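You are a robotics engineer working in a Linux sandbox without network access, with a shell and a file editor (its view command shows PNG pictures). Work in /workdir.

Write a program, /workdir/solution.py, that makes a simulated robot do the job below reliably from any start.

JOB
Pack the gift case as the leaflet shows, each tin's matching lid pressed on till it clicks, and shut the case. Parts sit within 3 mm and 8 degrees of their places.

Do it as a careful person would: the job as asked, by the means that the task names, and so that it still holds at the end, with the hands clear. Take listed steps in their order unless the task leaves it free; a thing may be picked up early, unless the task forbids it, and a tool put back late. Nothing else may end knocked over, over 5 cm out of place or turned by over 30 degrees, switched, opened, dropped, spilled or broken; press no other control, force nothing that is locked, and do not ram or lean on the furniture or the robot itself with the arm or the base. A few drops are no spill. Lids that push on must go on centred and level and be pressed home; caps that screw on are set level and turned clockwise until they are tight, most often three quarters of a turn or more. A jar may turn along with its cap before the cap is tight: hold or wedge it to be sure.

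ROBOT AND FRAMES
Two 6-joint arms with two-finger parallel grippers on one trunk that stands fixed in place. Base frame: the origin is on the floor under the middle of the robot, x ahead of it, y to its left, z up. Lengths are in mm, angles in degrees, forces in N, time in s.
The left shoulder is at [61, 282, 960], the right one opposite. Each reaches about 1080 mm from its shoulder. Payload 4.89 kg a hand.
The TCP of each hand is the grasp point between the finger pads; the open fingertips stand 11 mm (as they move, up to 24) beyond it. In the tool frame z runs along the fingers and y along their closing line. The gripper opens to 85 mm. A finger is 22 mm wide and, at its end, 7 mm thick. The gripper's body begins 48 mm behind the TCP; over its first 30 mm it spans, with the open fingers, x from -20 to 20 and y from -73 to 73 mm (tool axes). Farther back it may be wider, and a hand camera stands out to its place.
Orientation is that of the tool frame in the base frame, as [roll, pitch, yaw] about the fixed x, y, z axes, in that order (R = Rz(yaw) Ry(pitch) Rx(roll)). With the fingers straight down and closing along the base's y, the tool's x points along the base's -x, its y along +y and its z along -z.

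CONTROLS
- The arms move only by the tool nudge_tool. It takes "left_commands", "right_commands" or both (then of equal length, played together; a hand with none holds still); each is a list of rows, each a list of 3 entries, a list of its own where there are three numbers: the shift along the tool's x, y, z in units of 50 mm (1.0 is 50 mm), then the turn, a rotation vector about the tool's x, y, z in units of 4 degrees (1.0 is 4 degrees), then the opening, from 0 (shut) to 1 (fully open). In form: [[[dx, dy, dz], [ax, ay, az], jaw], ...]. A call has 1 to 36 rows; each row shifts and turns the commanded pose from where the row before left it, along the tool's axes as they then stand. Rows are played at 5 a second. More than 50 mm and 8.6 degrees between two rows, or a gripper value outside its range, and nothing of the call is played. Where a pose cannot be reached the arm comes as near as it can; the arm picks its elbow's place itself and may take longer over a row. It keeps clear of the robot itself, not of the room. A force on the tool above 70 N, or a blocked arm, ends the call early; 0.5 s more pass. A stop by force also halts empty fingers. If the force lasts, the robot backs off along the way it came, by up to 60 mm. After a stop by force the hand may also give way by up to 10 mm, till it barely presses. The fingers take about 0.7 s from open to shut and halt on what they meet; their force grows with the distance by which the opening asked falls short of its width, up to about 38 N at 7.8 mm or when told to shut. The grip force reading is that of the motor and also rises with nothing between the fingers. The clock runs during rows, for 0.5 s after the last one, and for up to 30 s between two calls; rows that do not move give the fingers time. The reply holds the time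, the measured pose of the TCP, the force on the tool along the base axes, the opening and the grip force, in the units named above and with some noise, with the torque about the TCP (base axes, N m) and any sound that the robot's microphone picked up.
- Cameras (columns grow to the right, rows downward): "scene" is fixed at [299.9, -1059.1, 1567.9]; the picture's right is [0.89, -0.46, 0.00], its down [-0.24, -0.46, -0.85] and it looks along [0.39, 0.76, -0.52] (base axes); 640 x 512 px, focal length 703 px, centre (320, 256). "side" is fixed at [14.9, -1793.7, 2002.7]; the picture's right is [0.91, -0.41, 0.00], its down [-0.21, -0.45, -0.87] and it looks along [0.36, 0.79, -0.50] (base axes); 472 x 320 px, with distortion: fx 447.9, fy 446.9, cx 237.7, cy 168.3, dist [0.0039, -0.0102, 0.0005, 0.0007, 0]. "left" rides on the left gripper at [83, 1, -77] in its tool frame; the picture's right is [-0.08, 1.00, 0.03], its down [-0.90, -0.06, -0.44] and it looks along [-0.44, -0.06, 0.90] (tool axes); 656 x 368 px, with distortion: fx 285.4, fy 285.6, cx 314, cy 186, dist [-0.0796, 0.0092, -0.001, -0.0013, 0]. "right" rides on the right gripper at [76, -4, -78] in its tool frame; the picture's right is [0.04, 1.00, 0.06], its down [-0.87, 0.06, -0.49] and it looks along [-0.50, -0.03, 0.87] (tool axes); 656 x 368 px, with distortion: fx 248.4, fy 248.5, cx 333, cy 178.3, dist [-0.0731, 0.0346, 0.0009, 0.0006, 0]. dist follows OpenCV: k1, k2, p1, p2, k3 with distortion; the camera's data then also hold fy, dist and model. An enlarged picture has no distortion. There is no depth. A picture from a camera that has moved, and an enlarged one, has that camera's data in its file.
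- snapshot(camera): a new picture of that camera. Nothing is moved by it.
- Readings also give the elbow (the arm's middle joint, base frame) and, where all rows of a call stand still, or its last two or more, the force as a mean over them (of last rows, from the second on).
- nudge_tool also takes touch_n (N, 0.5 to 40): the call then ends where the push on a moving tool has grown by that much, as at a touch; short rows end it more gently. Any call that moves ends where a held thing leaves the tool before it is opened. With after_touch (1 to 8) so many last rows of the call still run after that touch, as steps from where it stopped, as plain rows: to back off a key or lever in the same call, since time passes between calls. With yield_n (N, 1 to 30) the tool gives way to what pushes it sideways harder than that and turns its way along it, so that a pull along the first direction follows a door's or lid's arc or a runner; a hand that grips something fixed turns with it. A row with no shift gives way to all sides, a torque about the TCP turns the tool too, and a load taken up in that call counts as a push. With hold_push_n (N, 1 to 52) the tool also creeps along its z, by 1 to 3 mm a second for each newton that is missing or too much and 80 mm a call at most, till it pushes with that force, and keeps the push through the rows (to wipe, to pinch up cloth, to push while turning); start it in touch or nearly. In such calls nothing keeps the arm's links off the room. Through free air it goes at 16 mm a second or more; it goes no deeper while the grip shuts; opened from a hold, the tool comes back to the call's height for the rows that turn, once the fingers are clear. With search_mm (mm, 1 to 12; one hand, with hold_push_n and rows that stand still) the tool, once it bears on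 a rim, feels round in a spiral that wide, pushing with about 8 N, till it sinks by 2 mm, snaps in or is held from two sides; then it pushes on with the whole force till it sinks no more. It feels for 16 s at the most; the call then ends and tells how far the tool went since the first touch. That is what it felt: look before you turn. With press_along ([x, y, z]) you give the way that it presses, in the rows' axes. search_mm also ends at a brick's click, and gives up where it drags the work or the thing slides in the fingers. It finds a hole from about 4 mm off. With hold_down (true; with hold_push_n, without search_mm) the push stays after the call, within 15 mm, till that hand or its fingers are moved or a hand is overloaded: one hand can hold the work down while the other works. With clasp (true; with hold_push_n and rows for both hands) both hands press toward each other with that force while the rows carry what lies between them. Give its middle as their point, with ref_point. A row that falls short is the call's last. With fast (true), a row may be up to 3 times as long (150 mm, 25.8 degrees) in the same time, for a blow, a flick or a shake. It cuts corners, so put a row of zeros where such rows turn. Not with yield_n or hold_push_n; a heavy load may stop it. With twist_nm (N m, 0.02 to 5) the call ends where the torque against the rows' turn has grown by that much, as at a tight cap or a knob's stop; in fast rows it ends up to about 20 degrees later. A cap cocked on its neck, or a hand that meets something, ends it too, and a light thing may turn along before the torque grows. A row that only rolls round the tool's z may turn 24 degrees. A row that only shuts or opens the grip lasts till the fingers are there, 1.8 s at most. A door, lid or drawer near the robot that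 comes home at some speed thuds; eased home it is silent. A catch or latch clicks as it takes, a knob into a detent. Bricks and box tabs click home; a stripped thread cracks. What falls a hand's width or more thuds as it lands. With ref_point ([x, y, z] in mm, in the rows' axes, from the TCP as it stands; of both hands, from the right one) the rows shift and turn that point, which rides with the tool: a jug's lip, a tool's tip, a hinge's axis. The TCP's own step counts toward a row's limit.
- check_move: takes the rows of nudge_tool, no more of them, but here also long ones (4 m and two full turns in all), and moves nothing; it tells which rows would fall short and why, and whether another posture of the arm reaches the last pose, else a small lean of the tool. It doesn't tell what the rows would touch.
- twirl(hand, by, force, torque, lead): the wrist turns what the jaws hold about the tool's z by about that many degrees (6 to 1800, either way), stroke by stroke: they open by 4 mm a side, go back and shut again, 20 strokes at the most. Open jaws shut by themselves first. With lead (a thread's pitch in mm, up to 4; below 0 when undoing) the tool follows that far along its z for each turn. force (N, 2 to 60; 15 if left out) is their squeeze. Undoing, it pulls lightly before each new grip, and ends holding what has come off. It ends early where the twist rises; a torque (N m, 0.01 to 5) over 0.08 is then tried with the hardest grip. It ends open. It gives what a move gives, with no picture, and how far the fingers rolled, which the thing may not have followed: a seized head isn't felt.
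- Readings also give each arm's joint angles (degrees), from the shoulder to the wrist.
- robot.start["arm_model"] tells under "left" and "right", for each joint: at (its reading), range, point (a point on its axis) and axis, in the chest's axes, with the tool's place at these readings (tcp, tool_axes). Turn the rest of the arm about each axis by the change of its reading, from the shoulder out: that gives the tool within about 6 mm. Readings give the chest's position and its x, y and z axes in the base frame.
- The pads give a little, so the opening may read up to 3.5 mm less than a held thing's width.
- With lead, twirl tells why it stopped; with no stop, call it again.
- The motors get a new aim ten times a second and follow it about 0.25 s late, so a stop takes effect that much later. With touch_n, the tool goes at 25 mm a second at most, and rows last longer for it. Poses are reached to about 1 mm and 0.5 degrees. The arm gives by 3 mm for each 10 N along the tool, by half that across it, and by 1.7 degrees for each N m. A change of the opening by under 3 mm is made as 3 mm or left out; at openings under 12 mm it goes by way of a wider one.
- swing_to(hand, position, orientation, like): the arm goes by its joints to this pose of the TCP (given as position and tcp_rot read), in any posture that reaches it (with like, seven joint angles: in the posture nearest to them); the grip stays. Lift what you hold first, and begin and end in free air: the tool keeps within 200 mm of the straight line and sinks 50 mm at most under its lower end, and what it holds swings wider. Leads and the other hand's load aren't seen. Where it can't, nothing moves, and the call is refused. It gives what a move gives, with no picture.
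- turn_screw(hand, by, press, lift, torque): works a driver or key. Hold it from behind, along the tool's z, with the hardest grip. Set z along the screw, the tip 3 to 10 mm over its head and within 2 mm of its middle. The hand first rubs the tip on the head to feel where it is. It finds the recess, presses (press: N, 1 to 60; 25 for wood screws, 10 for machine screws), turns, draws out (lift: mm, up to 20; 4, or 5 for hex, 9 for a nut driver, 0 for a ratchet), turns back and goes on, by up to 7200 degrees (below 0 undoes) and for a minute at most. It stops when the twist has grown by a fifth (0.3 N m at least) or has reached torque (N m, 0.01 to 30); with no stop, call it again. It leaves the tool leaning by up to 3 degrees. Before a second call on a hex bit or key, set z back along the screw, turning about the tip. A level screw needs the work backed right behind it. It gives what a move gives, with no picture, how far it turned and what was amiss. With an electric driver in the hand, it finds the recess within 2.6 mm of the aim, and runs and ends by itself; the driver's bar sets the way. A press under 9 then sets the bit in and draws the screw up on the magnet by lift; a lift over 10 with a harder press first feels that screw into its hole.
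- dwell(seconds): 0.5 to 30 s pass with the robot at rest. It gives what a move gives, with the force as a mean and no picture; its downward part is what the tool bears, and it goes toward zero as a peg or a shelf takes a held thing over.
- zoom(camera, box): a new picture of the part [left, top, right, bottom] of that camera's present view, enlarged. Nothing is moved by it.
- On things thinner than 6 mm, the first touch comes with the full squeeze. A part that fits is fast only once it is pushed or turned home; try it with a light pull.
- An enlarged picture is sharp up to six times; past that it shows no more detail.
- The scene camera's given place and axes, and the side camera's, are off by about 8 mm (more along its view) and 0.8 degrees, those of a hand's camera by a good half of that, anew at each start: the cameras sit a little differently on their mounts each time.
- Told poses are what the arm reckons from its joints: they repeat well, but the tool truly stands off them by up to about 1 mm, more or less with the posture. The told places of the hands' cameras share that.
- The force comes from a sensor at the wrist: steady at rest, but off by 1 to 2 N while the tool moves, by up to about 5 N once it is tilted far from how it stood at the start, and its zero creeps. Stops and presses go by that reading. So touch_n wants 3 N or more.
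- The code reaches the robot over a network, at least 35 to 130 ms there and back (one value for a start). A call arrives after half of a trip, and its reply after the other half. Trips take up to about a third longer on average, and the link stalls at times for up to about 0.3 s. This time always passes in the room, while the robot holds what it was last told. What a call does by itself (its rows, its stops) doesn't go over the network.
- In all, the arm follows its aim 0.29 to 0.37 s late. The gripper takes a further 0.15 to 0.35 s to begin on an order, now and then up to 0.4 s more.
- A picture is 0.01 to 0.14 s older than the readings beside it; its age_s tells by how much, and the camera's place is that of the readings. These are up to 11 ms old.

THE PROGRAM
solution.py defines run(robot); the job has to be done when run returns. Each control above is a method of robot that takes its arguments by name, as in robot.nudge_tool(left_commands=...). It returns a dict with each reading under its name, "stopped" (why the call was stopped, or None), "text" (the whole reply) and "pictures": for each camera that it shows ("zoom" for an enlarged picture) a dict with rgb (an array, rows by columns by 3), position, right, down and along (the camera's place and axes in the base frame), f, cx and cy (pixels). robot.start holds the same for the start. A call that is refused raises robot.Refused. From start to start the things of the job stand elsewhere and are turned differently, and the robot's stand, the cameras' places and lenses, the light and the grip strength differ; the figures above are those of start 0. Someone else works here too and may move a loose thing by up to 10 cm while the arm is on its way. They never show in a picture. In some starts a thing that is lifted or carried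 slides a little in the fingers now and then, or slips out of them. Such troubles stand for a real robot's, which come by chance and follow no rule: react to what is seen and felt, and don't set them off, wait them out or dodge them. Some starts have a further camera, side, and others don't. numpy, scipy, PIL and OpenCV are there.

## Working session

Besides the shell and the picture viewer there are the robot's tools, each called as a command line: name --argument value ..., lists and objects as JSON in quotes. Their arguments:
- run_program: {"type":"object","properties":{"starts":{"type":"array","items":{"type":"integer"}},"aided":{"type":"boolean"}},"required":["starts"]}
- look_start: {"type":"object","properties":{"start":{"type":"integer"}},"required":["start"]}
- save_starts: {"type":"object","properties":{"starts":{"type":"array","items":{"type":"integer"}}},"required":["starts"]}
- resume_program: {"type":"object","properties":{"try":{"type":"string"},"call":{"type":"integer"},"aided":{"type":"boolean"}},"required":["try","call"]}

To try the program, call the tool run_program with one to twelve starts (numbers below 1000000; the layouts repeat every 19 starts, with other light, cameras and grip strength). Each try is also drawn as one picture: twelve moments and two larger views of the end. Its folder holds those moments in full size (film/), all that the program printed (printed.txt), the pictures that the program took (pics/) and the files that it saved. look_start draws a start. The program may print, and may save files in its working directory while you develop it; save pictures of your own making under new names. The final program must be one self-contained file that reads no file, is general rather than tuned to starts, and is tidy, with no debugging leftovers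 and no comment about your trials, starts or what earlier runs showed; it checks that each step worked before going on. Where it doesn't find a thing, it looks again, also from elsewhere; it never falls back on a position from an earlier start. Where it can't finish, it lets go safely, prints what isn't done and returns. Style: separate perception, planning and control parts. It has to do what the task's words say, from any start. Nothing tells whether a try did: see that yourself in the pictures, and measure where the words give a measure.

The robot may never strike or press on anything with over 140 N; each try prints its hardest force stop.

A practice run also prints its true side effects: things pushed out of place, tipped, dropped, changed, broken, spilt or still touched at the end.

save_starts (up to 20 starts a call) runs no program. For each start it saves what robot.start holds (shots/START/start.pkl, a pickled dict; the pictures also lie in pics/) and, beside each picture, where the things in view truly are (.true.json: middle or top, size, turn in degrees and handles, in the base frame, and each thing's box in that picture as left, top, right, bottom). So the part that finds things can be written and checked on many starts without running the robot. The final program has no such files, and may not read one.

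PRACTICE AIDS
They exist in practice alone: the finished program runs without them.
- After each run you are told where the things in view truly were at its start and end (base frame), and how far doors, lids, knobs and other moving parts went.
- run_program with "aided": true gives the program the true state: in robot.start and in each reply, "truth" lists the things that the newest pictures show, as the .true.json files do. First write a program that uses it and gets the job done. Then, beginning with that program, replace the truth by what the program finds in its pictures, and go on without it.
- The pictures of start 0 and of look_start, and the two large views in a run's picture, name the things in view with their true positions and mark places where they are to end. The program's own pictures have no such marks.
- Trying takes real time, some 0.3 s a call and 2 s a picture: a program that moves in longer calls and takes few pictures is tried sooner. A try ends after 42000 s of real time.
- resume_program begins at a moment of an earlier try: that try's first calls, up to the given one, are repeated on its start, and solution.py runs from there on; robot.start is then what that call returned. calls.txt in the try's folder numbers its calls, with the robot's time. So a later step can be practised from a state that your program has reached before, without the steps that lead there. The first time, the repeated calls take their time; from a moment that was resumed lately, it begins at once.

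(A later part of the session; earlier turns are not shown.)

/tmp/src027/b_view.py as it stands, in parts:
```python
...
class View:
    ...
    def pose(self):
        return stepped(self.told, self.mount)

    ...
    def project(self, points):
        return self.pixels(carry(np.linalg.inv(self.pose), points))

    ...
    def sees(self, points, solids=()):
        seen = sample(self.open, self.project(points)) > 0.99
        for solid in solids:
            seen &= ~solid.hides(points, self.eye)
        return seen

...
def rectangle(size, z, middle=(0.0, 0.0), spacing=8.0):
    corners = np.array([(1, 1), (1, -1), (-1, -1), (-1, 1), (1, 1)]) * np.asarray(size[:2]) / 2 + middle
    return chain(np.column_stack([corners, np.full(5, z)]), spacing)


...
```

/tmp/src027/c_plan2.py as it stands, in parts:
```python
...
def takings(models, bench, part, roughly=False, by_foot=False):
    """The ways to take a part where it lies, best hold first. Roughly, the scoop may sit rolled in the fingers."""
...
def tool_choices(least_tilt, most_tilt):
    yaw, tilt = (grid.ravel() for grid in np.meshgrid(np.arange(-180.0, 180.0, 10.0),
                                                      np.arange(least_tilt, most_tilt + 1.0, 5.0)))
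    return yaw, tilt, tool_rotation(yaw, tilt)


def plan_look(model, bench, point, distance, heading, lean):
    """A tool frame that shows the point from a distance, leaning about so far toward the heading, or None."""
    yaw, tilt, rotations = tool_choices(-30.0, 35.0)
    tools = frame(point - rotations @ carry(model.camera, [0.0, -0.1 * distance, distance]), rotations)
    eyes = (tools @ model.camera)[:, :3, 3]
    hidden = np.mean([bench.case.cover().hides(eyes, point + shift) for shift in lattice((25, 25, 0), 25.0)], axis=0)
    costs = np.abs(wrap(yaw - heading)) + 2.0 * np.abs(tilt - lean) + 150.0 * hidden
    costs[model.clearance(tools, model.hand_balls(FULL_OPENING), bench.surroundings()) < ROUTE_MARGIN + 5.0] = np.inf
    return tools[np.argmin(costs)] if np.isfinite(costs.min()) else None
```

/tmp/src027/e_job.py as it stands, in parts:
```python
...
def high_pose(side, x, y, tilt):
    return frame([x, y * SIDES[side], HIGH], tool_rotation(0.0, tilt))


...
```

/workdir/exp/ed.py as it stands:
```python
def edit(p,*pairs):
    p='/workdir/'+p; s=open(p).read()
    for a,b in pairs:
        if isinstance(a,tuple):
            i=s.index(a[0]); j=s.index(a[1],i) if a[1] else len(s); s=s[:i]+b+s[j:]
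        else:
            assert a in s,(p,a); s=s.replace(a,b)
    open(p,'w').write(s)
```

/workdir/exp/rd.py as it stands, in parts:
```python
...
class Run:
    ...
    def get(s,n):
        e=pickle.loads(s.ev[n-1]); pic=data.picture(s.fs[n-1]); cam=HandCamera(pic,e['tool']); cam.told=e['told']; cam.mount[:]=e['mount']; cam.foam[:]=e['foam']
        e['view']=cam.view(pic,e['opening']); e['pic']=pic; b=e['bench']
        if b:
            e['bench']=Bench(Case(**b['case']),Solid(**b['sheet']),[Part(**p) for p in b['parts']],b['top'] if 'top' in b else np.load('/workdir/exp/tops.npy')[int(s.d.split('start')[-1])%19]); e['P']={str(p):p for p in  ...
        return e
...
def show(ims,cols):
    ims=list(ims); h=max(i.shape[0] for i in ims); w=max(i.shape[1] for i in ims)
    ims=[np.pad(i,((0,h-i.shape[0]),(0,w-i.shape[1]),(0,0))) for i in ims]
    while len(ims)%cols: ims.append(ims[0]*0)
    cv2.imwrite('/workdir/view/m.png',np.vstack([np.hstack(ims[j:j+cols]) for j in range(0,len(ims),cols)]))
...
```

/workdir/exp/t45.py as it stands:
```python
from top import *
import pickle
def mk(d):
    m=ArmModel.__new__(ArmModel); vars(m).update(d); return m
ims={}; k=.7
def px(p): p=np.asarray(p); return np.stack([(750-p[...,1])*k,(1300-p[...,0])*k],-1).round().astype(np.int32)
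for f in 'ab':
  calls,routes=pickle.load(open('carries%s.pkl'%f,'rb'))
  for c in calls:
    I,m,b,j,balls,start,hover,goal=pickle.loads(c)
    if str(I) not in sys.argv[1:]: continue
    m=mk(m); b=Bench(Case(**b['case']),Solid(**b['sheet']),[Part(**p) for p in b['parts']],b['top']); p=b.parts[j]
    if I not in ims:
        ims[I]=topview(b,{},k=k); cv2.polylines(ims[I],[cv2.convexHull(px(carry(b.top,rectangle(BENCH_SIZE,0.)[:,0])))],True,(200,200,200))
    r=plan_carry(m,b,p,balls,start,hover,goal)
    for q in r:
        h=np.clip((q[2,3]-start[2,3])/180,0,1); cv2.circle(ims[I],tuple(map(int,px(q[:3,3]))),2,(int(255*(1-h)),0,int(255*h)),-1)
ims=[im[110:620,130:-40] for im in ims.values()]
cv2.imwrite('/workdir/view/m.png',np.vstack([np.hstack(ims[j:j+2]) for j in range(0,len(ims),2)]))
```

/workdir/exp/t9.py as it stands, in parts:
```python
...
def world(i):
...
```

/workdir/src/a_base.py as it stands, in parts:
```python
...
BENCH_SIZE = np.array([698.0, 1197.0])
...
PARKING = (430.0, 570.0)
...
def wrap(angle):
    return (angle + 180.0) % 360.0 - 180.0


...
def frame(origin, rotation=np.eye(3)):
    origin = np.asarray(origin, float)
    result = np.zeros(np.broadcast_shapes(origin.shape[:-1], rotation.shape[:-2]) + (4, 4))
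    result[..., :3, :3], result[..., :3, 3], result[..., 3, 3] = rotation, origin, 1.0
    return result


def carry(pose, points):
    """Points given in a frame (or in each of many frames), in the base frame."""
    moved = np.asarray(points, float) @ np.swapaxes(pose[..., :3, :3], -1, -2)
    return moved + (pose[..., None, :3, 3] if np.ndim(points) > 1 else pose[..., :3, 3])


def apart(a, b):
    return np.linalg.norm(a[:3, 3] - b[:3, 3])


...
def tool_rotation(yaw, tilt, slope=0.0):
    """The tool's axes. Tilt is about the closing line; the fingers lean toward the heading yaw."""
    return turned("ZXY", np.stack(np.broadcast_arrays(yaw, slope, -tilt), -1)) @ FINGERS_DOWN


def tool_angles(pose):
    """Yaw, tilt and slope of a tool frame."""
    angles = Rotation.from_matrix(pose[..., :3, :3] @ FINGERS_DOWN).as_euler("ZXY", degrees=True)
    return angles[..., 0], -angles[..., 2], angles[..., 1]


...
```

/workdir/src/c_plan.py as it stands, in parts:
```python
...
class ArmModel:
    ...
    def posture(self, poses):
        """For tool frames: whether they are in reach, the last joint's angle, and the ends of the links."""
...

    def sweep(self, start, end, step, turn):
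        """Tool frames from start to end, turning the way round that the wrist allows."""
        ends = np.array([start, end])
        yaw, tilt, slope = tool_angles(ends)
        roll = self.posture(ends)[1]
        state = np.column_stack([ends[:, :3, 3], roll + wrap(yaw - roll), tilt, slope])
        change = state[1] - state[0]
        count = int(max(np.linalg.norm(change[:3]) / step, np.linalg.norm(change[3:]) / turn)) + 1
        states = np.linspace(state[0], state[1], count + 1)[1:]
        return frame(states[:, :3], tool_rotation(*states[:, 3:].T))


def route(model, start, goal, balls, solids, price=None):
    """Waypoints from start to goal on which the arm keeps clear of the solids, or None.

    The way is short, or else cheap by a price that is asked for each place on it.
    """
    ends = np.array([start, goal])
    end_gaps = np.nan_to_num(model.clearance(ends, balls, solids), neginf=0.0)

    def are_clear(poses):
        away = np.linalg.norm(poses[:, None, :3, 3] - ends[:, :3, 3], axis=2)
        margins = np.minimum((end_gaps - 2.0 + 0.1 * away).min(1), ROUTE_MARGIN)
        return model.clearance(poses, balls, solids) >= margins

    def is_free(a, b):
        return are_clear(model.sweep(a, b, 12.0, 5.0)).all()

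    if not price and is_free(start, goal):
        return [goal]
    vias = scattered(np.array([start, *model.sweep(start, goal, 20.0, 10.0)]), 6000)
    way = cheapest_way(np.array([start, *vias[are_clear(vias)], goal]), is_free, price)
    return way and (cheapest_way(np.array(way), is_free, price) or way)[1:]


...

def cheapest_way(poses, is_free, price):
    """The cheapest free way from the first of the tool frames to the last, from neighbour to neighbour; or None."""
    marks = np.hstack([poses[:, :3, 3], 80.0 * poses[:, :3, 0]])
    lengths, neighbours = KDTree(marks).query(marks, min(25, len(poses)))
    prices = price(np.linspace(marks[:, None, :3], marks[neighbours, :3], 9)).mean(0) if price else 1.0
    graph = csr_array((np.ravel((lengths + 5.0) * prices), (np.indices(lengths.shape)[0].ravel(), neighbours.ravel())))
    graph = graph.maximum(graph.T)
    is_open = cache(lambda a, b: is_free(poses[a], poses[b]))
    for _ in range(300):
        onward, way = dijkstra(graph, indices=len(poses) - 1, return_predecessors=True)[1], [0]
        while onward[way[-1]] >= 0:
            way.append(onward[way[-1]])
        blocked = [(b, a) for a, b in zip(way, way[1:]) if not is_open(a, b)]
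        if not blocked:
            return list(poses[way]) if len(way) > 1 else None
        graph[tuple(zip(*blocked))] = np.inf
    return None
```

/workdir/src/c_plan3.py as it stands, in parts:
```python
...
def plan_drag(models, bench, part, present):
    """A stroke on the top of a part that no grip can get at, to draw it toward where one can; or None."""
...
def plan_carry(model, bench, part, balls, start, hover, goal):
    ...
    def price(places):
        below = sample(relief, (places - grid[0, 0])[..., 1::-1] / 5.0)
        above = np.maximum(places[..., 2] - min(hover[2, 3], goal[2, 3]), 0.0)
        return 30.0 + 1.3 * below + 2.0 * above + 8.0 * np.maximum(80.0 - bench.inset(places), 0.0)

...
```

```bash
cd /workdir && awk '/FIND wooden timer/{f=1} f' runs/028_start91/log.txt | grep -v " 0.00 False" | cut -c1-110 | grep -vE "^\S+ +[lr] 2 " | head -110
```

```text
319/86 FIND wooden timer
320/86     l 10 [ 904.   175.9 1144. ] F [ 0.6 -1.8 -1. ] w 17.20  
323/87     l 17 [ 872.9   45.  1144.3] F [-0.3 -0.9 -0.6] w 85.20  
324/88 on_bench wooden timer 0.49 [1118.7   49.5  759.7] [0. 0. 1.]
324/88 on_bench wooden timer 0.05 [1119.7   60.2  746.1] [-0.1  1.   0. ]
324/88 on_things wooden timer 0.14 [847.6  14.  810.3] [0. 0. 1.]
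324/88 on_things wooden timer 0.23 [846.3  10.3 812.7] [-0.  -0.9 -0.5]
324/88 on_bench wooden timer 0.03 [1113.1   69.4  759.8] [0. 0. 1.]
324/88 on_bench wooden timer 0.04 [813.4  74.5 746.1] [-0.2  1.   0. ]
324/88 on_things wooden timer 0.14 [847.6  14.  810.3] [0. 0. 1.]
324/88 on_things wooden timer 0.23 [846.3  10.3 812.7] [-0.  -0.9 -0.5]
325/88     l 22 [841.1  24.4 943.8] F [ 1.  -0.7 -0.5] w 85.20  
328/90     l 27 [833.7 -13.2 942.4] F [-0.1  0.4 -0.8] w 85.20  
330/92 on_things wooden timer 0.09 [844.4  29.7 814.2] [0. 0. 1.]
330/92 on_things wooden timer 0.18 [845.5   9.  816.1] [-0.  -0.5 -0.9]
331/92     l 23 [898.7  51.6 961.3] F [ 0.5 -0.8 -1. ] w 85.20  
333/93     l 17 [873.4 -17.1 956.5] F [ 0.  -0.4 -1. ] w 85.20  
334/94 on_bench wooden timer 0.02 [1072.5   61.6  759.8] [0. 0. 1.]
334/94 on_bench wooden timer 0.08 [854.7  85.1 746.1] [0.2 1.  0. ]
334/94 on_things wooden timer 0.09 [787.4 -70.6 811.9] [0. 0. 1.]
334/94 on_things wooden timer 0.30 [ 804.2 -111.   794. ] [0.1 0.7 0.7]
335/94     l 26 [ 428.   569.7 1076.7] F [ 0.5 -0.8 -0.9] w 85.20  
337/94     r 21 [ 776.8 -104.2  918.8] F [-0.4  0.3 -0.4] w 39.60  
342/96     r 18 [ 800.6 -134.1  919.1] F [-0.6  0.8 -0.9] w 84.80  
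344/98 on_things wooden timer 0.00 [ 781.8 -107.1  804.1] [0. 0. 1.]
344/98 on_things wooden timer 0.13 [ 780.3 -120.5  788.4] [-0.  -1.   0.2]
344/98 on_bench wooden timer 0.02 [1072.5   61.6  759.8] [0. 0. 1.]
344/98 on_bench wooden timer 0.08 [854.7  85.1 746.1] [0.2 1.  0. ]
344/98 on_things wooden timer 0.09 [787.4 -70.6 811.9] [0. 0. 1.]
344/98 on_things wooden timer 0.12 [800.7 -62.8 818.2] [0.4 0.2 0.9]
345/98     r 21 [ 430.6 -571.  1078.5] F [0.2 0.3 0.5] w 84.80  
346/98     l 21 [925.  268.5 962.4] F [ 0.   0.4 -1.1] w 85.20  
348/99     l 19 [933.3 228.6 964.6] F [ 0.   0.5 -0.4] w 85.20  
349/100 on_bench wooden timer 0.01 [818.2 369.7 759.8] [ 0.  0. -1.]
349/100 on_bench wooden timer 0.05 [823.4 392.2 746.1] [-0.5  0.9  0. ]
350/100     l 15 [1057.9  292.3  920.4] F [-0.6 -1.6 -0.9] w 85.20  
352/101     l 8 [1045.3  221.   919.8] F [-0.2 -0.5 -0.6] w 85.20  
353/102 on_bench wooden timer 0.01 [1025.5  358.9  759.8] [ 0.  0. -1.]
353/102 on_bench wooden timer 0.07 [1046.1  363.   746.1] [-0.8 -0.6 -0. ]
354/102     l 23 [691.5   1.  965.1] F [ 0.   0.1 -0.6] w 85.20  
356/103     l 19 [712.7  25.9 965.8] F [ 0.  -0.8 -1. ] w 85.20  
357/104 on_bench wooden timer 0.02 [700.6  96.3 759.8] [0. 0. 1.]
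357/104 on_bench wooden timer 0.02 [670.4 150.6 746.1] [-1.   0.2  0. ]
357/104 on_things wooden timer 0.05 [750.6 -96.9 795.5] [0. 0. 1.]
357/104 on_things wooden timer 0.23 [ 694.6 -108.9  799.5] [-0.   0.5  0.9]
358/104     l 23 [ 430.9  570.3 1079.5] F [ 0.1 -0.6 -1.3] w 85.20  
359/104     r 20 [ 670.8 -105.4  923.7] F [0.4 0.2 0.3] w 84.80  
362/106     r 18 [ 691.4 -132.7  924.7] F [-0.2  1.1 -1. ] w 84.80  
364/108 on_things wooden timer 0.05 [ 697.5 -104.7  799.4] [0. 0. 1.]
364/108 on_things wooden timer 0.15 [705.8 -95.  818.1] [-0.4 -0.6  0.7]
364/108 on_bench wooden timer 0.02 [700.6  96.3 759.8] [0. 0. 1.]
364/108 on_bench wooden timer 0.02 [670.4 150.6 746.1] [-1.   0.2  0. ]
364/108 on_things wooden timer 0.05 [750.6 -96.9 795.5] [0. 0. 1.]
364/108 on_things wooden timer 0.17 [ 777.5 -115.6  794.6] [-0.5  0.6  0.7]
365/108     r 19 [ 429.2 -568.9 1080.8] F [-0.2  1.   0. ] w 84.80  
366/108     l 16 [710.5 250.8 966.8] F [-0.9  0.5 -0.4] w 85.20  
368/109     l 19 [734.2 266.4 966.2] F [ 0.2  0.3 -0.6] w 85.20  
369/110 on_bench wooden timer 0.04 [689.3 299.3 759.7] [0. 0. 1.]
369/110 on_bench wooden timer 0.09 [698.6 292.1 746.1] [-0.2  1.   0. ]
369/110 on_things wooden timer 0.04 [691.2 300.3 754.2] [0. 0. 1.]
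369/110 on_things wooden timer 0.05 [711.4 252.5 786.1] [-0.8 -0.5 -0.2]
370/110     l 17 [ 429.2  569.  1079.7] F [ 0.4 -0.4 -1.4] w 85.20  
371/110     r 21 [ 903.6 -216.8  961.5] F [-1.   0.   0.1] w 84.80  
373/111     r 18 [ 915.7 -226.1  960.3] F [-0.1  0.3  0.1] w 84.80  
374/112 on_bench wooden timer 0.00 [1001.6 -370.1  759.8] [0. 0. 1.]
374/112 on_bench wooden timer 0.00 [1030.8 -329.3  746.1] [0.4 0.9 0. ]
374/112 on_things wooden timer 0.06 [ 803.2 -157.2  791. ] [0. 0. 1.]
374/112 on_things wooden timer 0.24 [ 800.3 -161.5  785.7] [0.1 0.7 0.7]
375/112     r 19 [ 778.2 -153.8  911.3] F [ 0.8 -0.1  0.4] w 84.80  
378/114     r 19 [ 792.8 -183.   911.4] F [-0.3  1.  -0.9] w 84.80  
380/116 on_bench wooden timer 0.00 [ 802.6 -186.2  759.8] [0. 0. 1.]
380/116 on_bench wooden timer 0.03 [ 794.7 -173.1  746.1] [-0.2 -1.  -0. ]
380/116 on_things wooden timer 0.08 [ 782.5 -163.2  785.5] [0. 0. 1.]
380/116 on_things wooden timer 0.16 [ 784.9 -167.4  777.3] [0.2 1.  0.2]
380/116 on_bench wooden timer 0.00 [1001.6 -370.1  759.8] [0. 0. 1.]
380/116 on_bench wooden timer 0.00 [1030.8 -329.3  746.1] [0.4 0.9 0. ]
380/116 on_things wooden timer 0.08 [ 766.  -158.9  793.9] [0. 0. 1.]
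380/116 on_things wooden timer 0.21 [ 779.7 -165.5  772.5] [0.1 0.7 0.7]
381/116     r 19 [ 757.9 -157.9  897.7] F [ 0.6 -0.1  0.7] w 84.80  
384/118     r 19 [ 771.9 -188.2  898.1] F [-1.   1.4 -0.8] w 84.80  
386/120 on_bench wooden timer 0.00 [ 797.2 -185.4  759.8] [0. 0. 1.]
386/120 on_bench wooden timer 0.03 [ 779.1 -171.4  746.1] [-0.1 -1.  -0. ]
386/120 on_things wooden timer 0.10 [ 768.9 -173.6  795.7] [0. 0. 1.]
386/120 on_things wooden timer 0.17 [ 780.8 -163.5  773.8] [0.  0.7 0.7]
387/120     r 17 [1033.2 -200.4  926.3] F [0.2 0.6 0.1] w 84.80  
389/121     r 7 [1011.6 -241.6  916.5] F [ 0.3  1.2 -0.4] w 84.80  
390/122 on_bench wooden timer 0.00 [1021.5 -306.5  759.8] [0. 0. 1.]
390/122 on_bench wooden timer 0.00 [1007.9 -268.9  746.1] [-1.   0.1  0. ]
391/122     r 13 [ 687.5 -210.3  960. ] F [ 0.  -0.2  0.4] w 84.80  
393/123     r 18 [ 690.7 -190.4  960.4] F [-0.3  0.2  0.3] w 84.80  
394/124 on_bench wooden timer 0.02 [ 596.2 -164.   759.8] [0. 0. 1.]
394/124 on_bench wooden timer 0.04 [ 724.4 -164.9  746.1] [ 0.2 -1.  -0. ]
394/124 on_things wooden timer 0.10 [ 693.3 -136.3  792.6] [0. 0. 1.]
394/124 on_things wooden timer 0.18 [ 692.9 -134.3  799.4] [-0.  -0.3  1. ]
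395/124     r 17 [ 670.1 -130.2  925.5] F [0.5 0.1 0.2] w 84.80  
398/126     r 19 [ 689.3 -157.4  924.1] F [-0.7  0.8 -1. ] w 84.80  
400/128 on_things wooden timer 0.11 [ 696.4 -124.1  792.2] [0. 0. 1.]
400/128 on_things wooden timer 0.14 [ 679.6 -140.8  793.6] [-0.3  0.6 -0.7]
400/128 on_bench wooden timer 0.02 [ 596.2 -164.   759.8] [0. 0. 1.]
400/128 on_bench wooden timer 0.04 [ 724.4 -164.9  746.1] [ 0.2 -1.  -0. ]
400/128 on_things wooden timer 0.08 [ 679.8 -152.   794.3] [0. 0. 1.]
400/128 on_things wooden timer 0.17 [ 675.3 -140.9  767. ] [0.6 0.3 0.7]
401/128     r 24 [ 899.1 -464.8  960.5] F [-0.9  0.4 -0.2] w 84.80  
403/129     r 18 [ 909.3 -447.1  960. ] F [0.3 0.1 0. ] w 84.80  
404/130 on_bench wooden timer 0.00 [ 986.  -526.   759.8] [0. 0. 1.]
404/130 on_bench wooden timer 0.00 [1042.  -456.8  746.1] [0.2 1.  0. ]
405/130     r 14 [1010.2 -454.3  927.5] F [ 0.   0.9 -0.1] w 84.80  
407/131     r 5 [1009.2 -475.6  927.2] F [0.3 0.3 0.1] w 84.80  
408/132 on_bench wooden timer 0.00 [ 986.6 -526.   759.8] [0. 0. 1.]
408/132 on_bench wooden timer 0.00 [ 984.2 -543.2  746.1] [1. 0. 0.]
```

```bash
cd /workdir/exp && export OMP_NUM_THREADS=1 OPENBLAS_NUM_THREADS=1 && cat > t47.py <<'E'
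from rd import *
import t9,dev
np.set_printoptions(precision=1,suppress=True,linewidth=200)
r=Run('028_start91'); e=r.get(88); b=e['bench']; _,models=t9.world(15); p=e['P']['wooden timer']
otc=dev.tool_choices
for x in (1060,1080,1100,1120,1140,1160):
  for y in (50,200,-100):
    p.pose=frame([x,y,759.7]); o=[]
    for top in (35,55):
        dev.tool_choices=lambda a,b:otc(a,top)
        o.append([int(any(plan_look(m,b,p.pose[:3,3],d,0,20) is not None for m in models.values())) for d in (215,320)])
    dev.tool_choices=otc
    t=next(takings(models,b,p),None)
    print(x,y,o,t and (t.side,np.array(tool_angles(t.pick.tool))),'drag',not t and bool(plan_drag(models,b,p,{h:high_pose(h,*PARKING,0) for h in models})))
E
python t47.py
```

```text
1060 50 [[0, 1], [1, 1]] ('left', array([130., -55.,   0.])) drag False
1060 200 [[1, 1], [1, 1]] ('left', array([150., -30.,   0.])) drag False
1060 -100 [[1, 1], [1, 1]] ('right', array([-150.,  -40.,    0.])) drag False
1080 50 [[1, 1], [1, 1]] None drag False
1080 200 [[1, 1], [1, 1]] ('left', array([160., -35.,   0.])) drag False
1080 -100 [[1, 1], [1, 1]] ('right', array([10., 50.,  0.])) drag False
1100 50 [[0, 1], [1, 1]] None drag False
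1100 200 [[1, 1], [1, 1]] ('left', array([-0., 45.,  0.])) drag False
1100 -100 [[0, 1], [1, 1]] None drag False
1120 50 [[0, 1], [1, 1]] None drag False
1120 200 [[1, 1], [1, 1]] ('left', array([-10.,  50.,   0.])) drag False
1120 -100 [[0, 1], [1, 1]] None drag False
1140 50 [[0, 1], [0, 1]] None drag False
1140 200 [[1, 1], [1, 1]] None drag False
1140 -100 [[0, 1], [1, 1]] None drag False
1160 50 [[0, 1], [0, 1]] None drag False
1160 200 [[0, 1], [1, 1]] None drag False
1160 -100 [[0, 1], [0, 1]] None drag False
```

```bash
cd /workdir/exp && sed -n 294,322p ../runs/028_start88/log.txt | cut -c1-150; python rd.py 028_start88 3 56 60 62 65 66 75
```

```text
257/56 TROUBLE it slipped out of the fingers
257/56 WITHDRAW
258/56     r 5 [ 728.3 -481.8  829.6] F [-0.5 -0.3 -0.7] w 21.60  
258/56 FIND wooden scoop
259/56     r 2 [ 728.  -482.2  844.3] F [ 0.   0.1 -0.7] w 21.60  
260/56     r 20 [ 743.6 -477.3  997.8] F [-0.5 -0.3 -0.6] w 21.60  
261/56     r 2 [ 743.7 -477.3  997.7] F [-0.4  0.  -0.2] w 84.80  
263/57     r 18 [ 725.3 -466.2  998.7] F [ 0.6 -0.3  0.3] w 84.80  
264/58 on_bench wooden scoop 0.48 [ 699.5 -464.1  751.3] [ 0.  0. -1.]
264/58 on_bench wooden scoop 0.20 [ 696.1 -472.5  798.5] [ 0.7 -0.7 -0. ]
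264/58 on_things wooden scoop 0.13 [ 753.1 -336.6  745.9] [ 0.  0. -1.]
264/58 on_things wooden scoop 0.20 [ 757.2 -343.2  754.1] [-0.4 -0.8  0.5]
265/58     r 9 [ 669.8 -464.9  878.3] F [ 0.3  0.9 -0.6] w 84.80  
268/60     r 7 [ 670.4 -474.8  877.9] F [-0.6  0.8 -1. ] w 84.80  
270/62 on_bench wooden scoop 0.59 [ 699.7 -463.7  751.5] [0. 0. 1.]
270/62 on_bench wooden scoop 0.17 [ 704.2 -452.   798.5] [ 0.8 -0.6 -0. ]
270/62 on_things wooden scoop 0.00 False False
270/62 on_things wooden scoop 0.00 False False
270/62 REVIEW
271/62     r 21 [ 774.5 -213.1  999.4] F [-0.7  0.1  0.7] w 84.80  
273/63     r 18 [ 753.3 -210.3  999.6] F [ 0.  -0.1  0.5] w 84.80  
274/64 case 0.61 [0.4 0.8 0.1] -0.05
274/64 case 0.61 [0.4 0.8 0.1] -0.05
274/64 seen is_there white lid 0.66 [0.1 0.1 0.1] [ 0.  0. -0.]
274/64 seen is_there blue lid 0.60 [-0.3 -0.   0.1] [0. 0. 0.]
274/64 seen is_there yellow lid 0.69 [-0.3  0.3  0.1] [0. 0. 0.]
274/64 seen is_there red lid 0.66 [ 1.1 -1.7  0. ] [ 0.  0. -0.]
274/64 seen is_there green lid 0.61 [ 0.8 -0.6  0. ] [0. 0. 0.]
274/64 TAKE wooden scoop right [ 699.7 -463.7  751.5] [42.8 10.   0. ] way [ 0.   0.  65.9] to [ 811.5 -176.1  795.4] cost 57
110 110
```

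View /workdir/view/m.png

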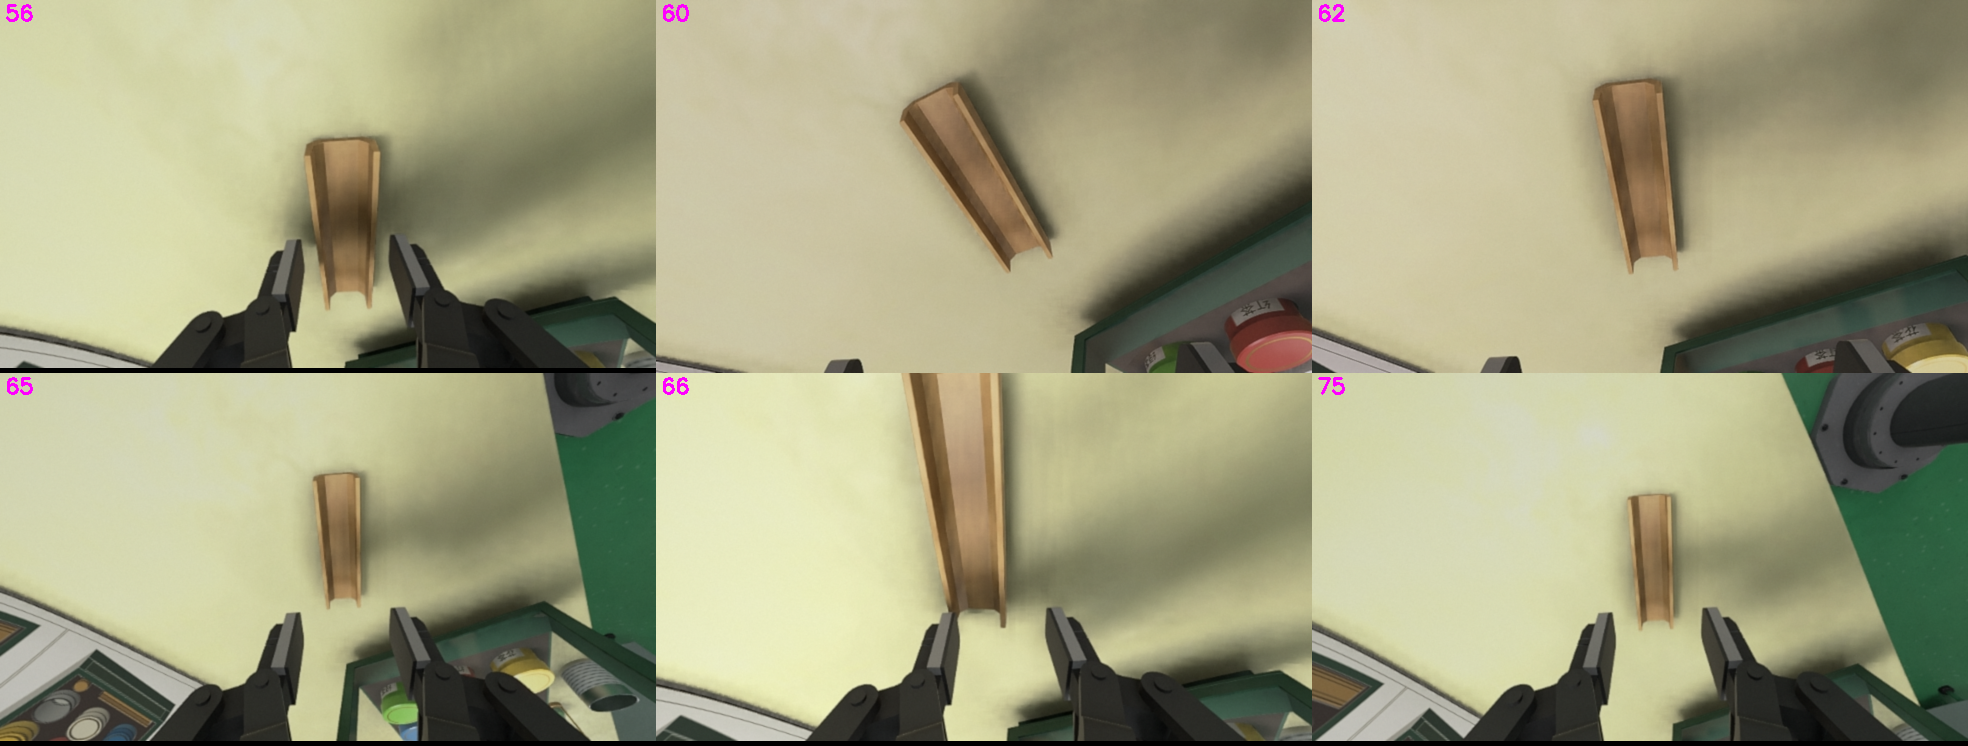

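```bash
cd /workdir/exp && export OMP_NUM_THREADS=1 OPENBLAS_NUM_THREADS=1 && python - <<'E'
from ed import edit
edit('src/c_plan3.py',('2.0 * above + 8.0 * np.maximum(80.0 -','3.0 * above + 8.0 * np.maximum(55.0 -'))
edit('src/c_plan2.py',('tool_choices(-30.0, 35.0)','tool_choices(-30.0, 50.0)'))
E
(python t43.py a > /tmp/a.txt 2>&1 & python t43.py b > /tmp/b.txt 2>&1; wait); cat /tmp/a.txt /tmp/b.txt; python t45.py 12 10 15 17
```

```text
carries rows,length,turn,hmax,hsum,inset,t [  32.5  397.2   59.    62.2 1121.3  122.6    0.7] [  62.   831.3  196.8   78.4 2130.5  314.1    1. ] [ 13.  142.6   0.   44.9 477.5  -4.7   0.5]
routes 74 [  2.9 359.8   0.3] [  6.  843.7   0.5]
13 blue lid [ 115.   814.5  546.7   98.9 3603.3   16.1    1.2]
15 yellow tin [  42.   469.3  145.1  176.2 4414.2  195.1    0.6]
17 white lid [  83.   975.1  227.5   86.4 4493.8   42.8    1.1]
carries rows,length,turn,hmax,hsum,inset,t [  35.6  434.6   75.2   66.8 1331.6  105.1    0.8] [ 115.   975.1  546.7  176.2 4493.8  289.5    1.2] [ 14.  128.1   8.6  24.5 399.8  -4.    0.5]
routes 97 [  3.5 481.4   0.3] [  8.  901.9   0.7]
```

View /workdir/view/m.png

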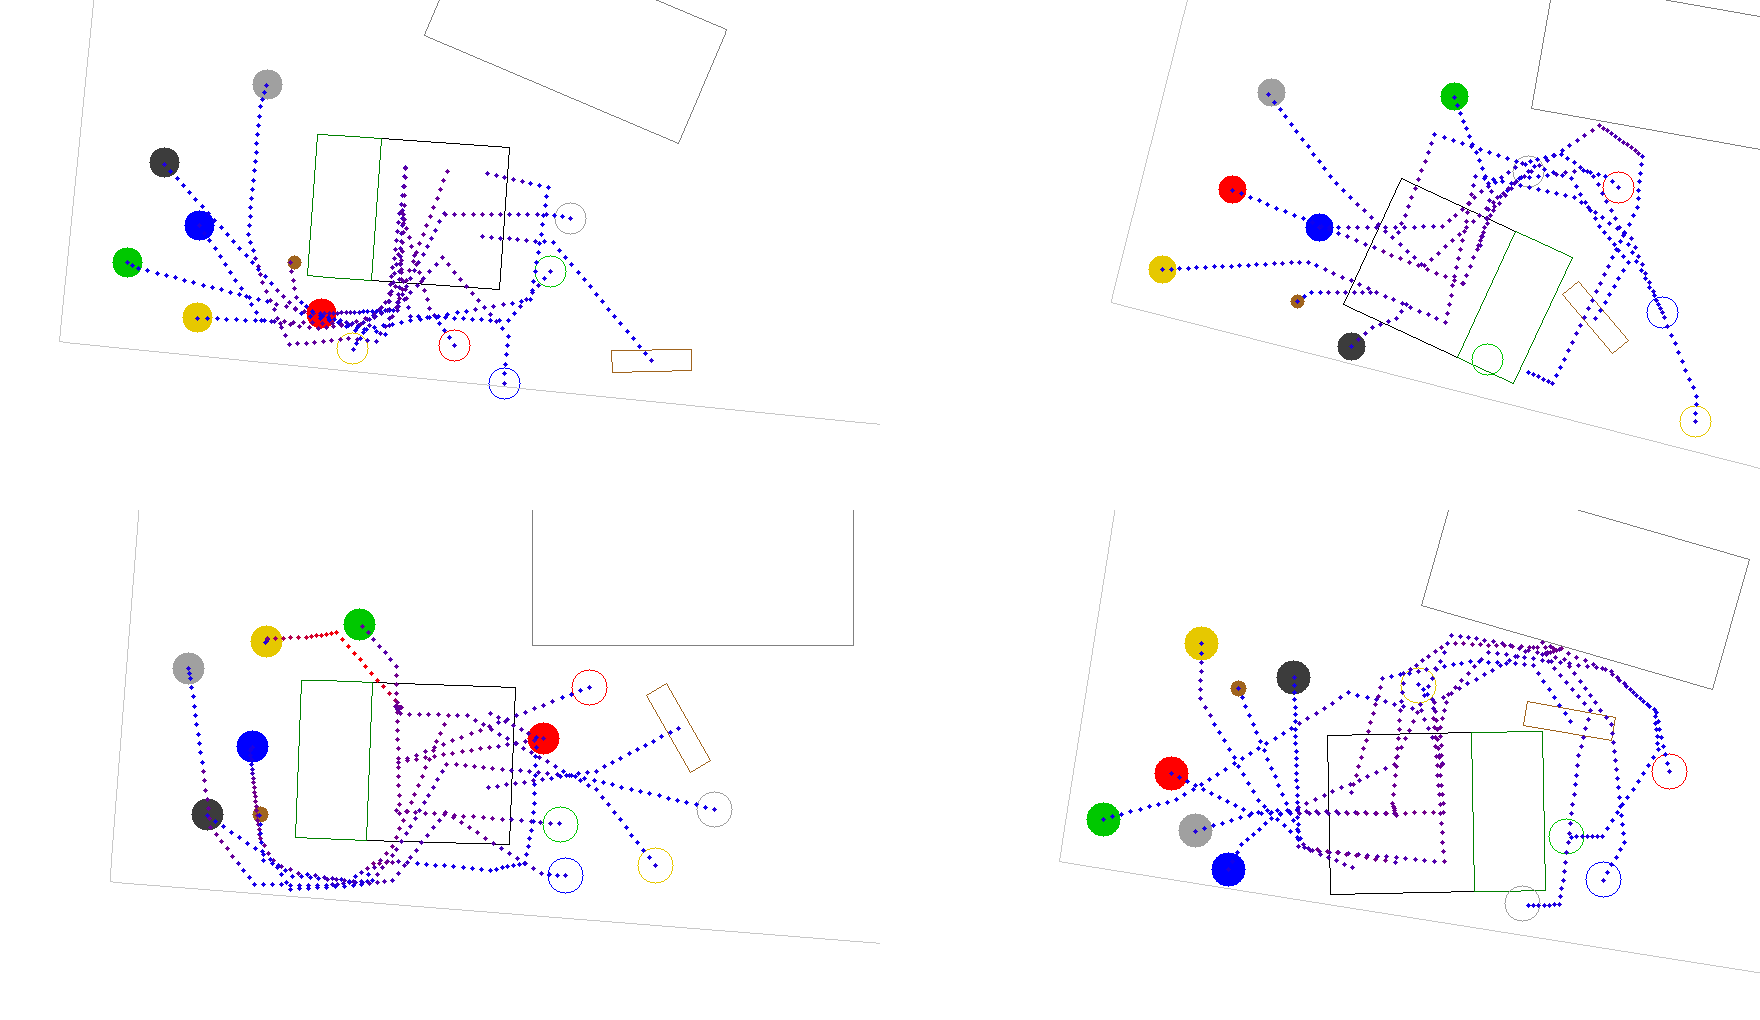

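```bash
cd /workdir/exp && export OMP_NUM_THREADS=1 OPENBLAS_NUM_THREADS=1 && sed -n 1,60p dev.py | grep -n "def draw" -A12; cat > t48.py <<'E'
from rd import *
ims=[]
for n,ks in (('028_start86',(4,5,8)),('028_start91',(1,4,8))):
    r=Run(n); b=r.get(12)['bench']
    for k in ks:
        e=r.get(k); s=[x for x in (r.get(j) for j in range(9,45,4)) if x['side']==e['side']][0]; v=e['view']; v.mount[:]=s['mount']
        im=cv2.imread(r.fs[k-1]); P=carry(b.top,rectangle(BENCH_SIZE,0.)[:,0])
        for q in v.project(P)[v.sees(P)]: cv2.circle(im,tuple(map(int,q)),1,(255,0,255),-1)
        ims.append(im)
show(ims,3)
E
python t48.py
```

```text
8:def draw(view,outlines,k=2,box=None,col=(0,0,255)):
9-    im=cv2.resize(np.clip(view.rgb,0,255).astype(np.uint8)[...,::-1],None,fx=k,fy=k,interpolation=cv2.INTER_CUBIC)
10-    for o in outlines:
11-        if len(o)==0: continue
12-        for p in (view.project(o.mean(1) if o.ndim==3 else o)+0.5)*k-0.5:
13-            if np.abs(p).max()<1e4: cv2.circle(im,tuple(int(x) for x in np.round(p*16)),16,col,-1,cv2.LINE_AA,4)
14-    return im
15-def crop(view,outlines,centre,half,size=260):
16-    uv=view.project(np.asarray(centre,float)); w=view.pixels_per_mm(np.asarray(centre,float))*half; k=size/2/w
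17-    M=np.array([[1/k,0,uv[0]-w],[0,1/k,uv[1]-w]])
18-    im=cv2.warpAffine(np.clip(view.rgb,0,255).astype(np.uint8)[...,::-1].copy(),M,(size,size),flags=cv2.INTER_CUBIC|cv2.WARP_INVERSE_MAP)
19-    for o,col in zip(outlines,[(255,0,255),(255,255,0),(0,0,255)]*9):
20-        if len(o)==0: continue
```

View /workdir/view/m.png

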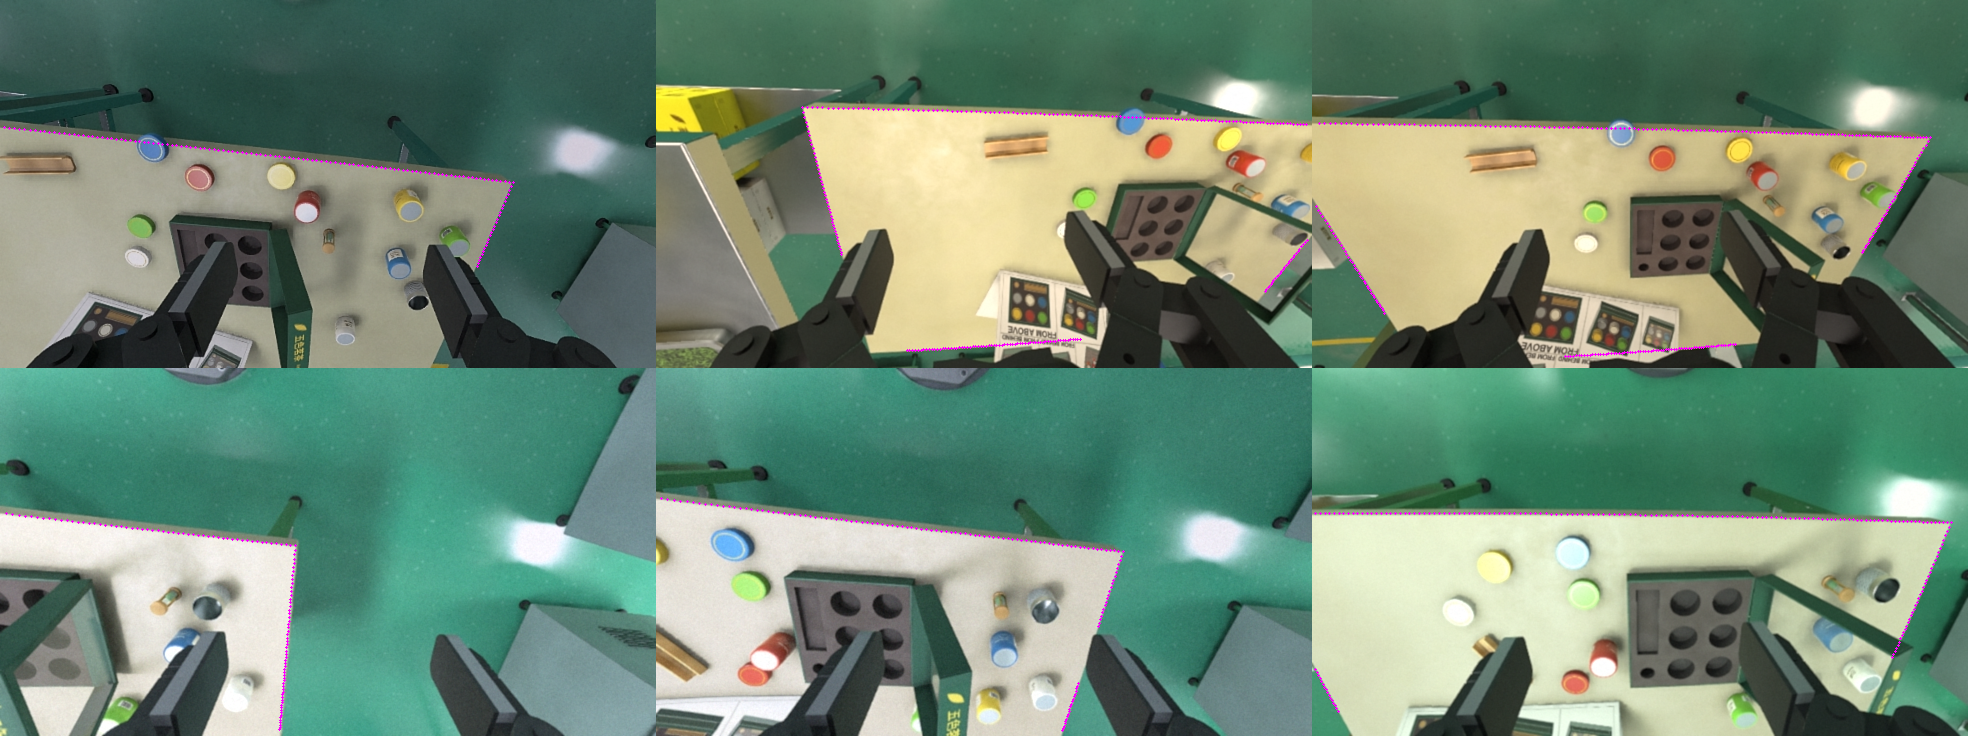

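```bash
cd /workdir/exp && export OMP_NUM_THREADS=1 OPENBLAS_NUM_THREADS=1 && python - <<'E'
from ed import edit
edit('src/c_plan.py',(('    def sweep(self','def route('),'''    def states(self, poses):
        """Place, yaw, tilt and slope of tool frames. The yaw runs on with the wrist, which cannot turn all round."""
        yaw, tilt, slope = tool_angles(poses)
        roll = self.posture(poses)[1]
        return np.column_stack([poses[:, :3, 3], roll + wrap(yaw - roll), tilt, slope])

    def sweep(self, start, end, step, turn):
        """Tool frames from start to end, no more than a step and a turn apart."""
        first, last = self.states(np.array([start, end]))
        change = last - first
        count = int(max(np.linalg.norm(change[:3]) / step, np.linalg.norm(change[3:]) / turn)) + 1
        states = np.linspace(first, last, count + 1)[1:]
        return frame(states[:, :3], tool_rotation(*states[:, 3:].T))


'''),
('cheapest_way(np.array([start','cheapest_way(model, np.array([start'),('cheapest_way(np.array(way)','cheapest_way(model, np.array(way)'),
('def cheapest_way(poses,','def cheapest_way(model, poses,'),
('    marks = np.hstack([poses[:, :3, 3], 80.0 * poses[:, :3, 0]])\n','    marks = model.states(poses) * [1.0, 1.0, 1.0, 1.5, 1.5, 1.5]\n'))
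E
(python t43.py a > /tmp/a.txt 2>&1 & python t43.py b > /tmp/b.txt 2>&1; wait); cat /tmp/a.txt /tmp/b.txt; sed -n '/^def route/,$p' ../src/c_plan.py
```

```text
carries rows,length,turn,hmax,hsum,inset,t [  32.3  395.6   57.4   62.5 1118.8  122.4    0.8] [  57.   728.7  195.    78.4 2069.6  314.1    1.1] [ 13.  142.6   0.   47.1 477.5  -4.7   0.5]
routes 74 [  2.8 359.7   0.3] [  6.  847.7   0.8]
carries rows,length,turn,hmax,hsum,inset,t [  35.1  434.6   70.6   65.3 1289.4  103.7    0.8] [  78.  1021.   326.4   82.1 4072.1  289.5    1.5] [ 14.  128.4   5.6  24.5 399.8 -24.6   0.5]
routes 97 [  3.5 482.    0.3] [  6.  901.9   0.6]
def route(model, start, goal, balls, solids, price=None):
    """Waypoints from start to goal on which the arm keeps clear of the solids, or None.

    The way is short, or else cheap by a price that is asked for each place on it.
    """
    ends = np.array([start, goal])
    end_gaps = np.nan_to_num(model.clearance(ends, balls, solids), neginf=0.0)

    def are_clear(poses):
        away = np.linalg.norm(poses[:, None, :3, 3] - ends[:, :3, 3], axis=2)
        margins = np.minimum((end_gaps - 2.0 + 0.1 * away).min(1), ROUTE_MARGIN)
        return model.clearance(poses, balls, solids) >= margins

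    def is_free(a, b):
        return are_clear(model.sweep(a, b, 12.0, 5.0)).all()

    if not price and is_free(start, goal):
        return [goal]
    vias = scattered(np.array([start, *model.sweep(start, goal, 20.0, 10.0)]), 6000)
    way = cheapest_way(model, np.array([start, *vias[are_clear(vias)], goal]), is_free, price)
    return way and (cheapest_way(model, np.array(way), is_free, price) or way)[1:]


def scattered(poses, count):
    """Copies of the poses, shifted and turned at random; half of them stay at their height."""
    random = np.random.default_rng(0)
    steps = random.normal(size=(count, 5)) * random.choice([30.0, 80.0, 140.0, 200.0], (count, 1))
    steps[:, 2] = np.maximum(steps[:, 2], 0.0)
    poses = random.choice(poses, count)
    yaw, tilt, slope = tool_angles(poses)
    return frame(poses[:, :3, 3] + steps[:, :3], tool_rotation(yaw + steps[:, 3] / 6, tilt + steps[:, 4] / 10, slope))


def cheapest_way(model, poses, is_free, price):
    """The cheapest free way from the first of the tool frames to the last, from neighbour to neighbour; or None."""
    marks = model.states(poses) * [1.0, 1.0, 1.0, 1.5, 1.5, 1.5]
    lengths, neighbours = KDTree(marks).query(marks, min(25, len(poses)))
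    prices = price(np.linspace(marks[:, None, :3], marks[neighbours, :3], 9)).mean(0) if price else 1.0
    graph = csr_array((np.ravel((lengths + 5.0) * prices), (np.indices(lengths.shape)[0].ravel(), neighbours.ravel())))
    graph = graph.maximum(graph.T)
    is_open = cache(lambda a, b: is_free(poses[a], poses[b]))
    for _ in range(300):
        onward, way = dijkstra(graph, indices=len(poses) - 1, return_predecessors=True)[1], [0]
        while onward[way[-1]] >= 0:
            way.append(onward[way[-1]])
        blocked = [(b, a) for a, b in zip(way, way[1:]) if not is_open(a, b)]
        if not blocked:
            return list(poses[way]) if len(way) > 1 else None
        graph[tuple(zip(*blocked))] = np.inf
    return None
```

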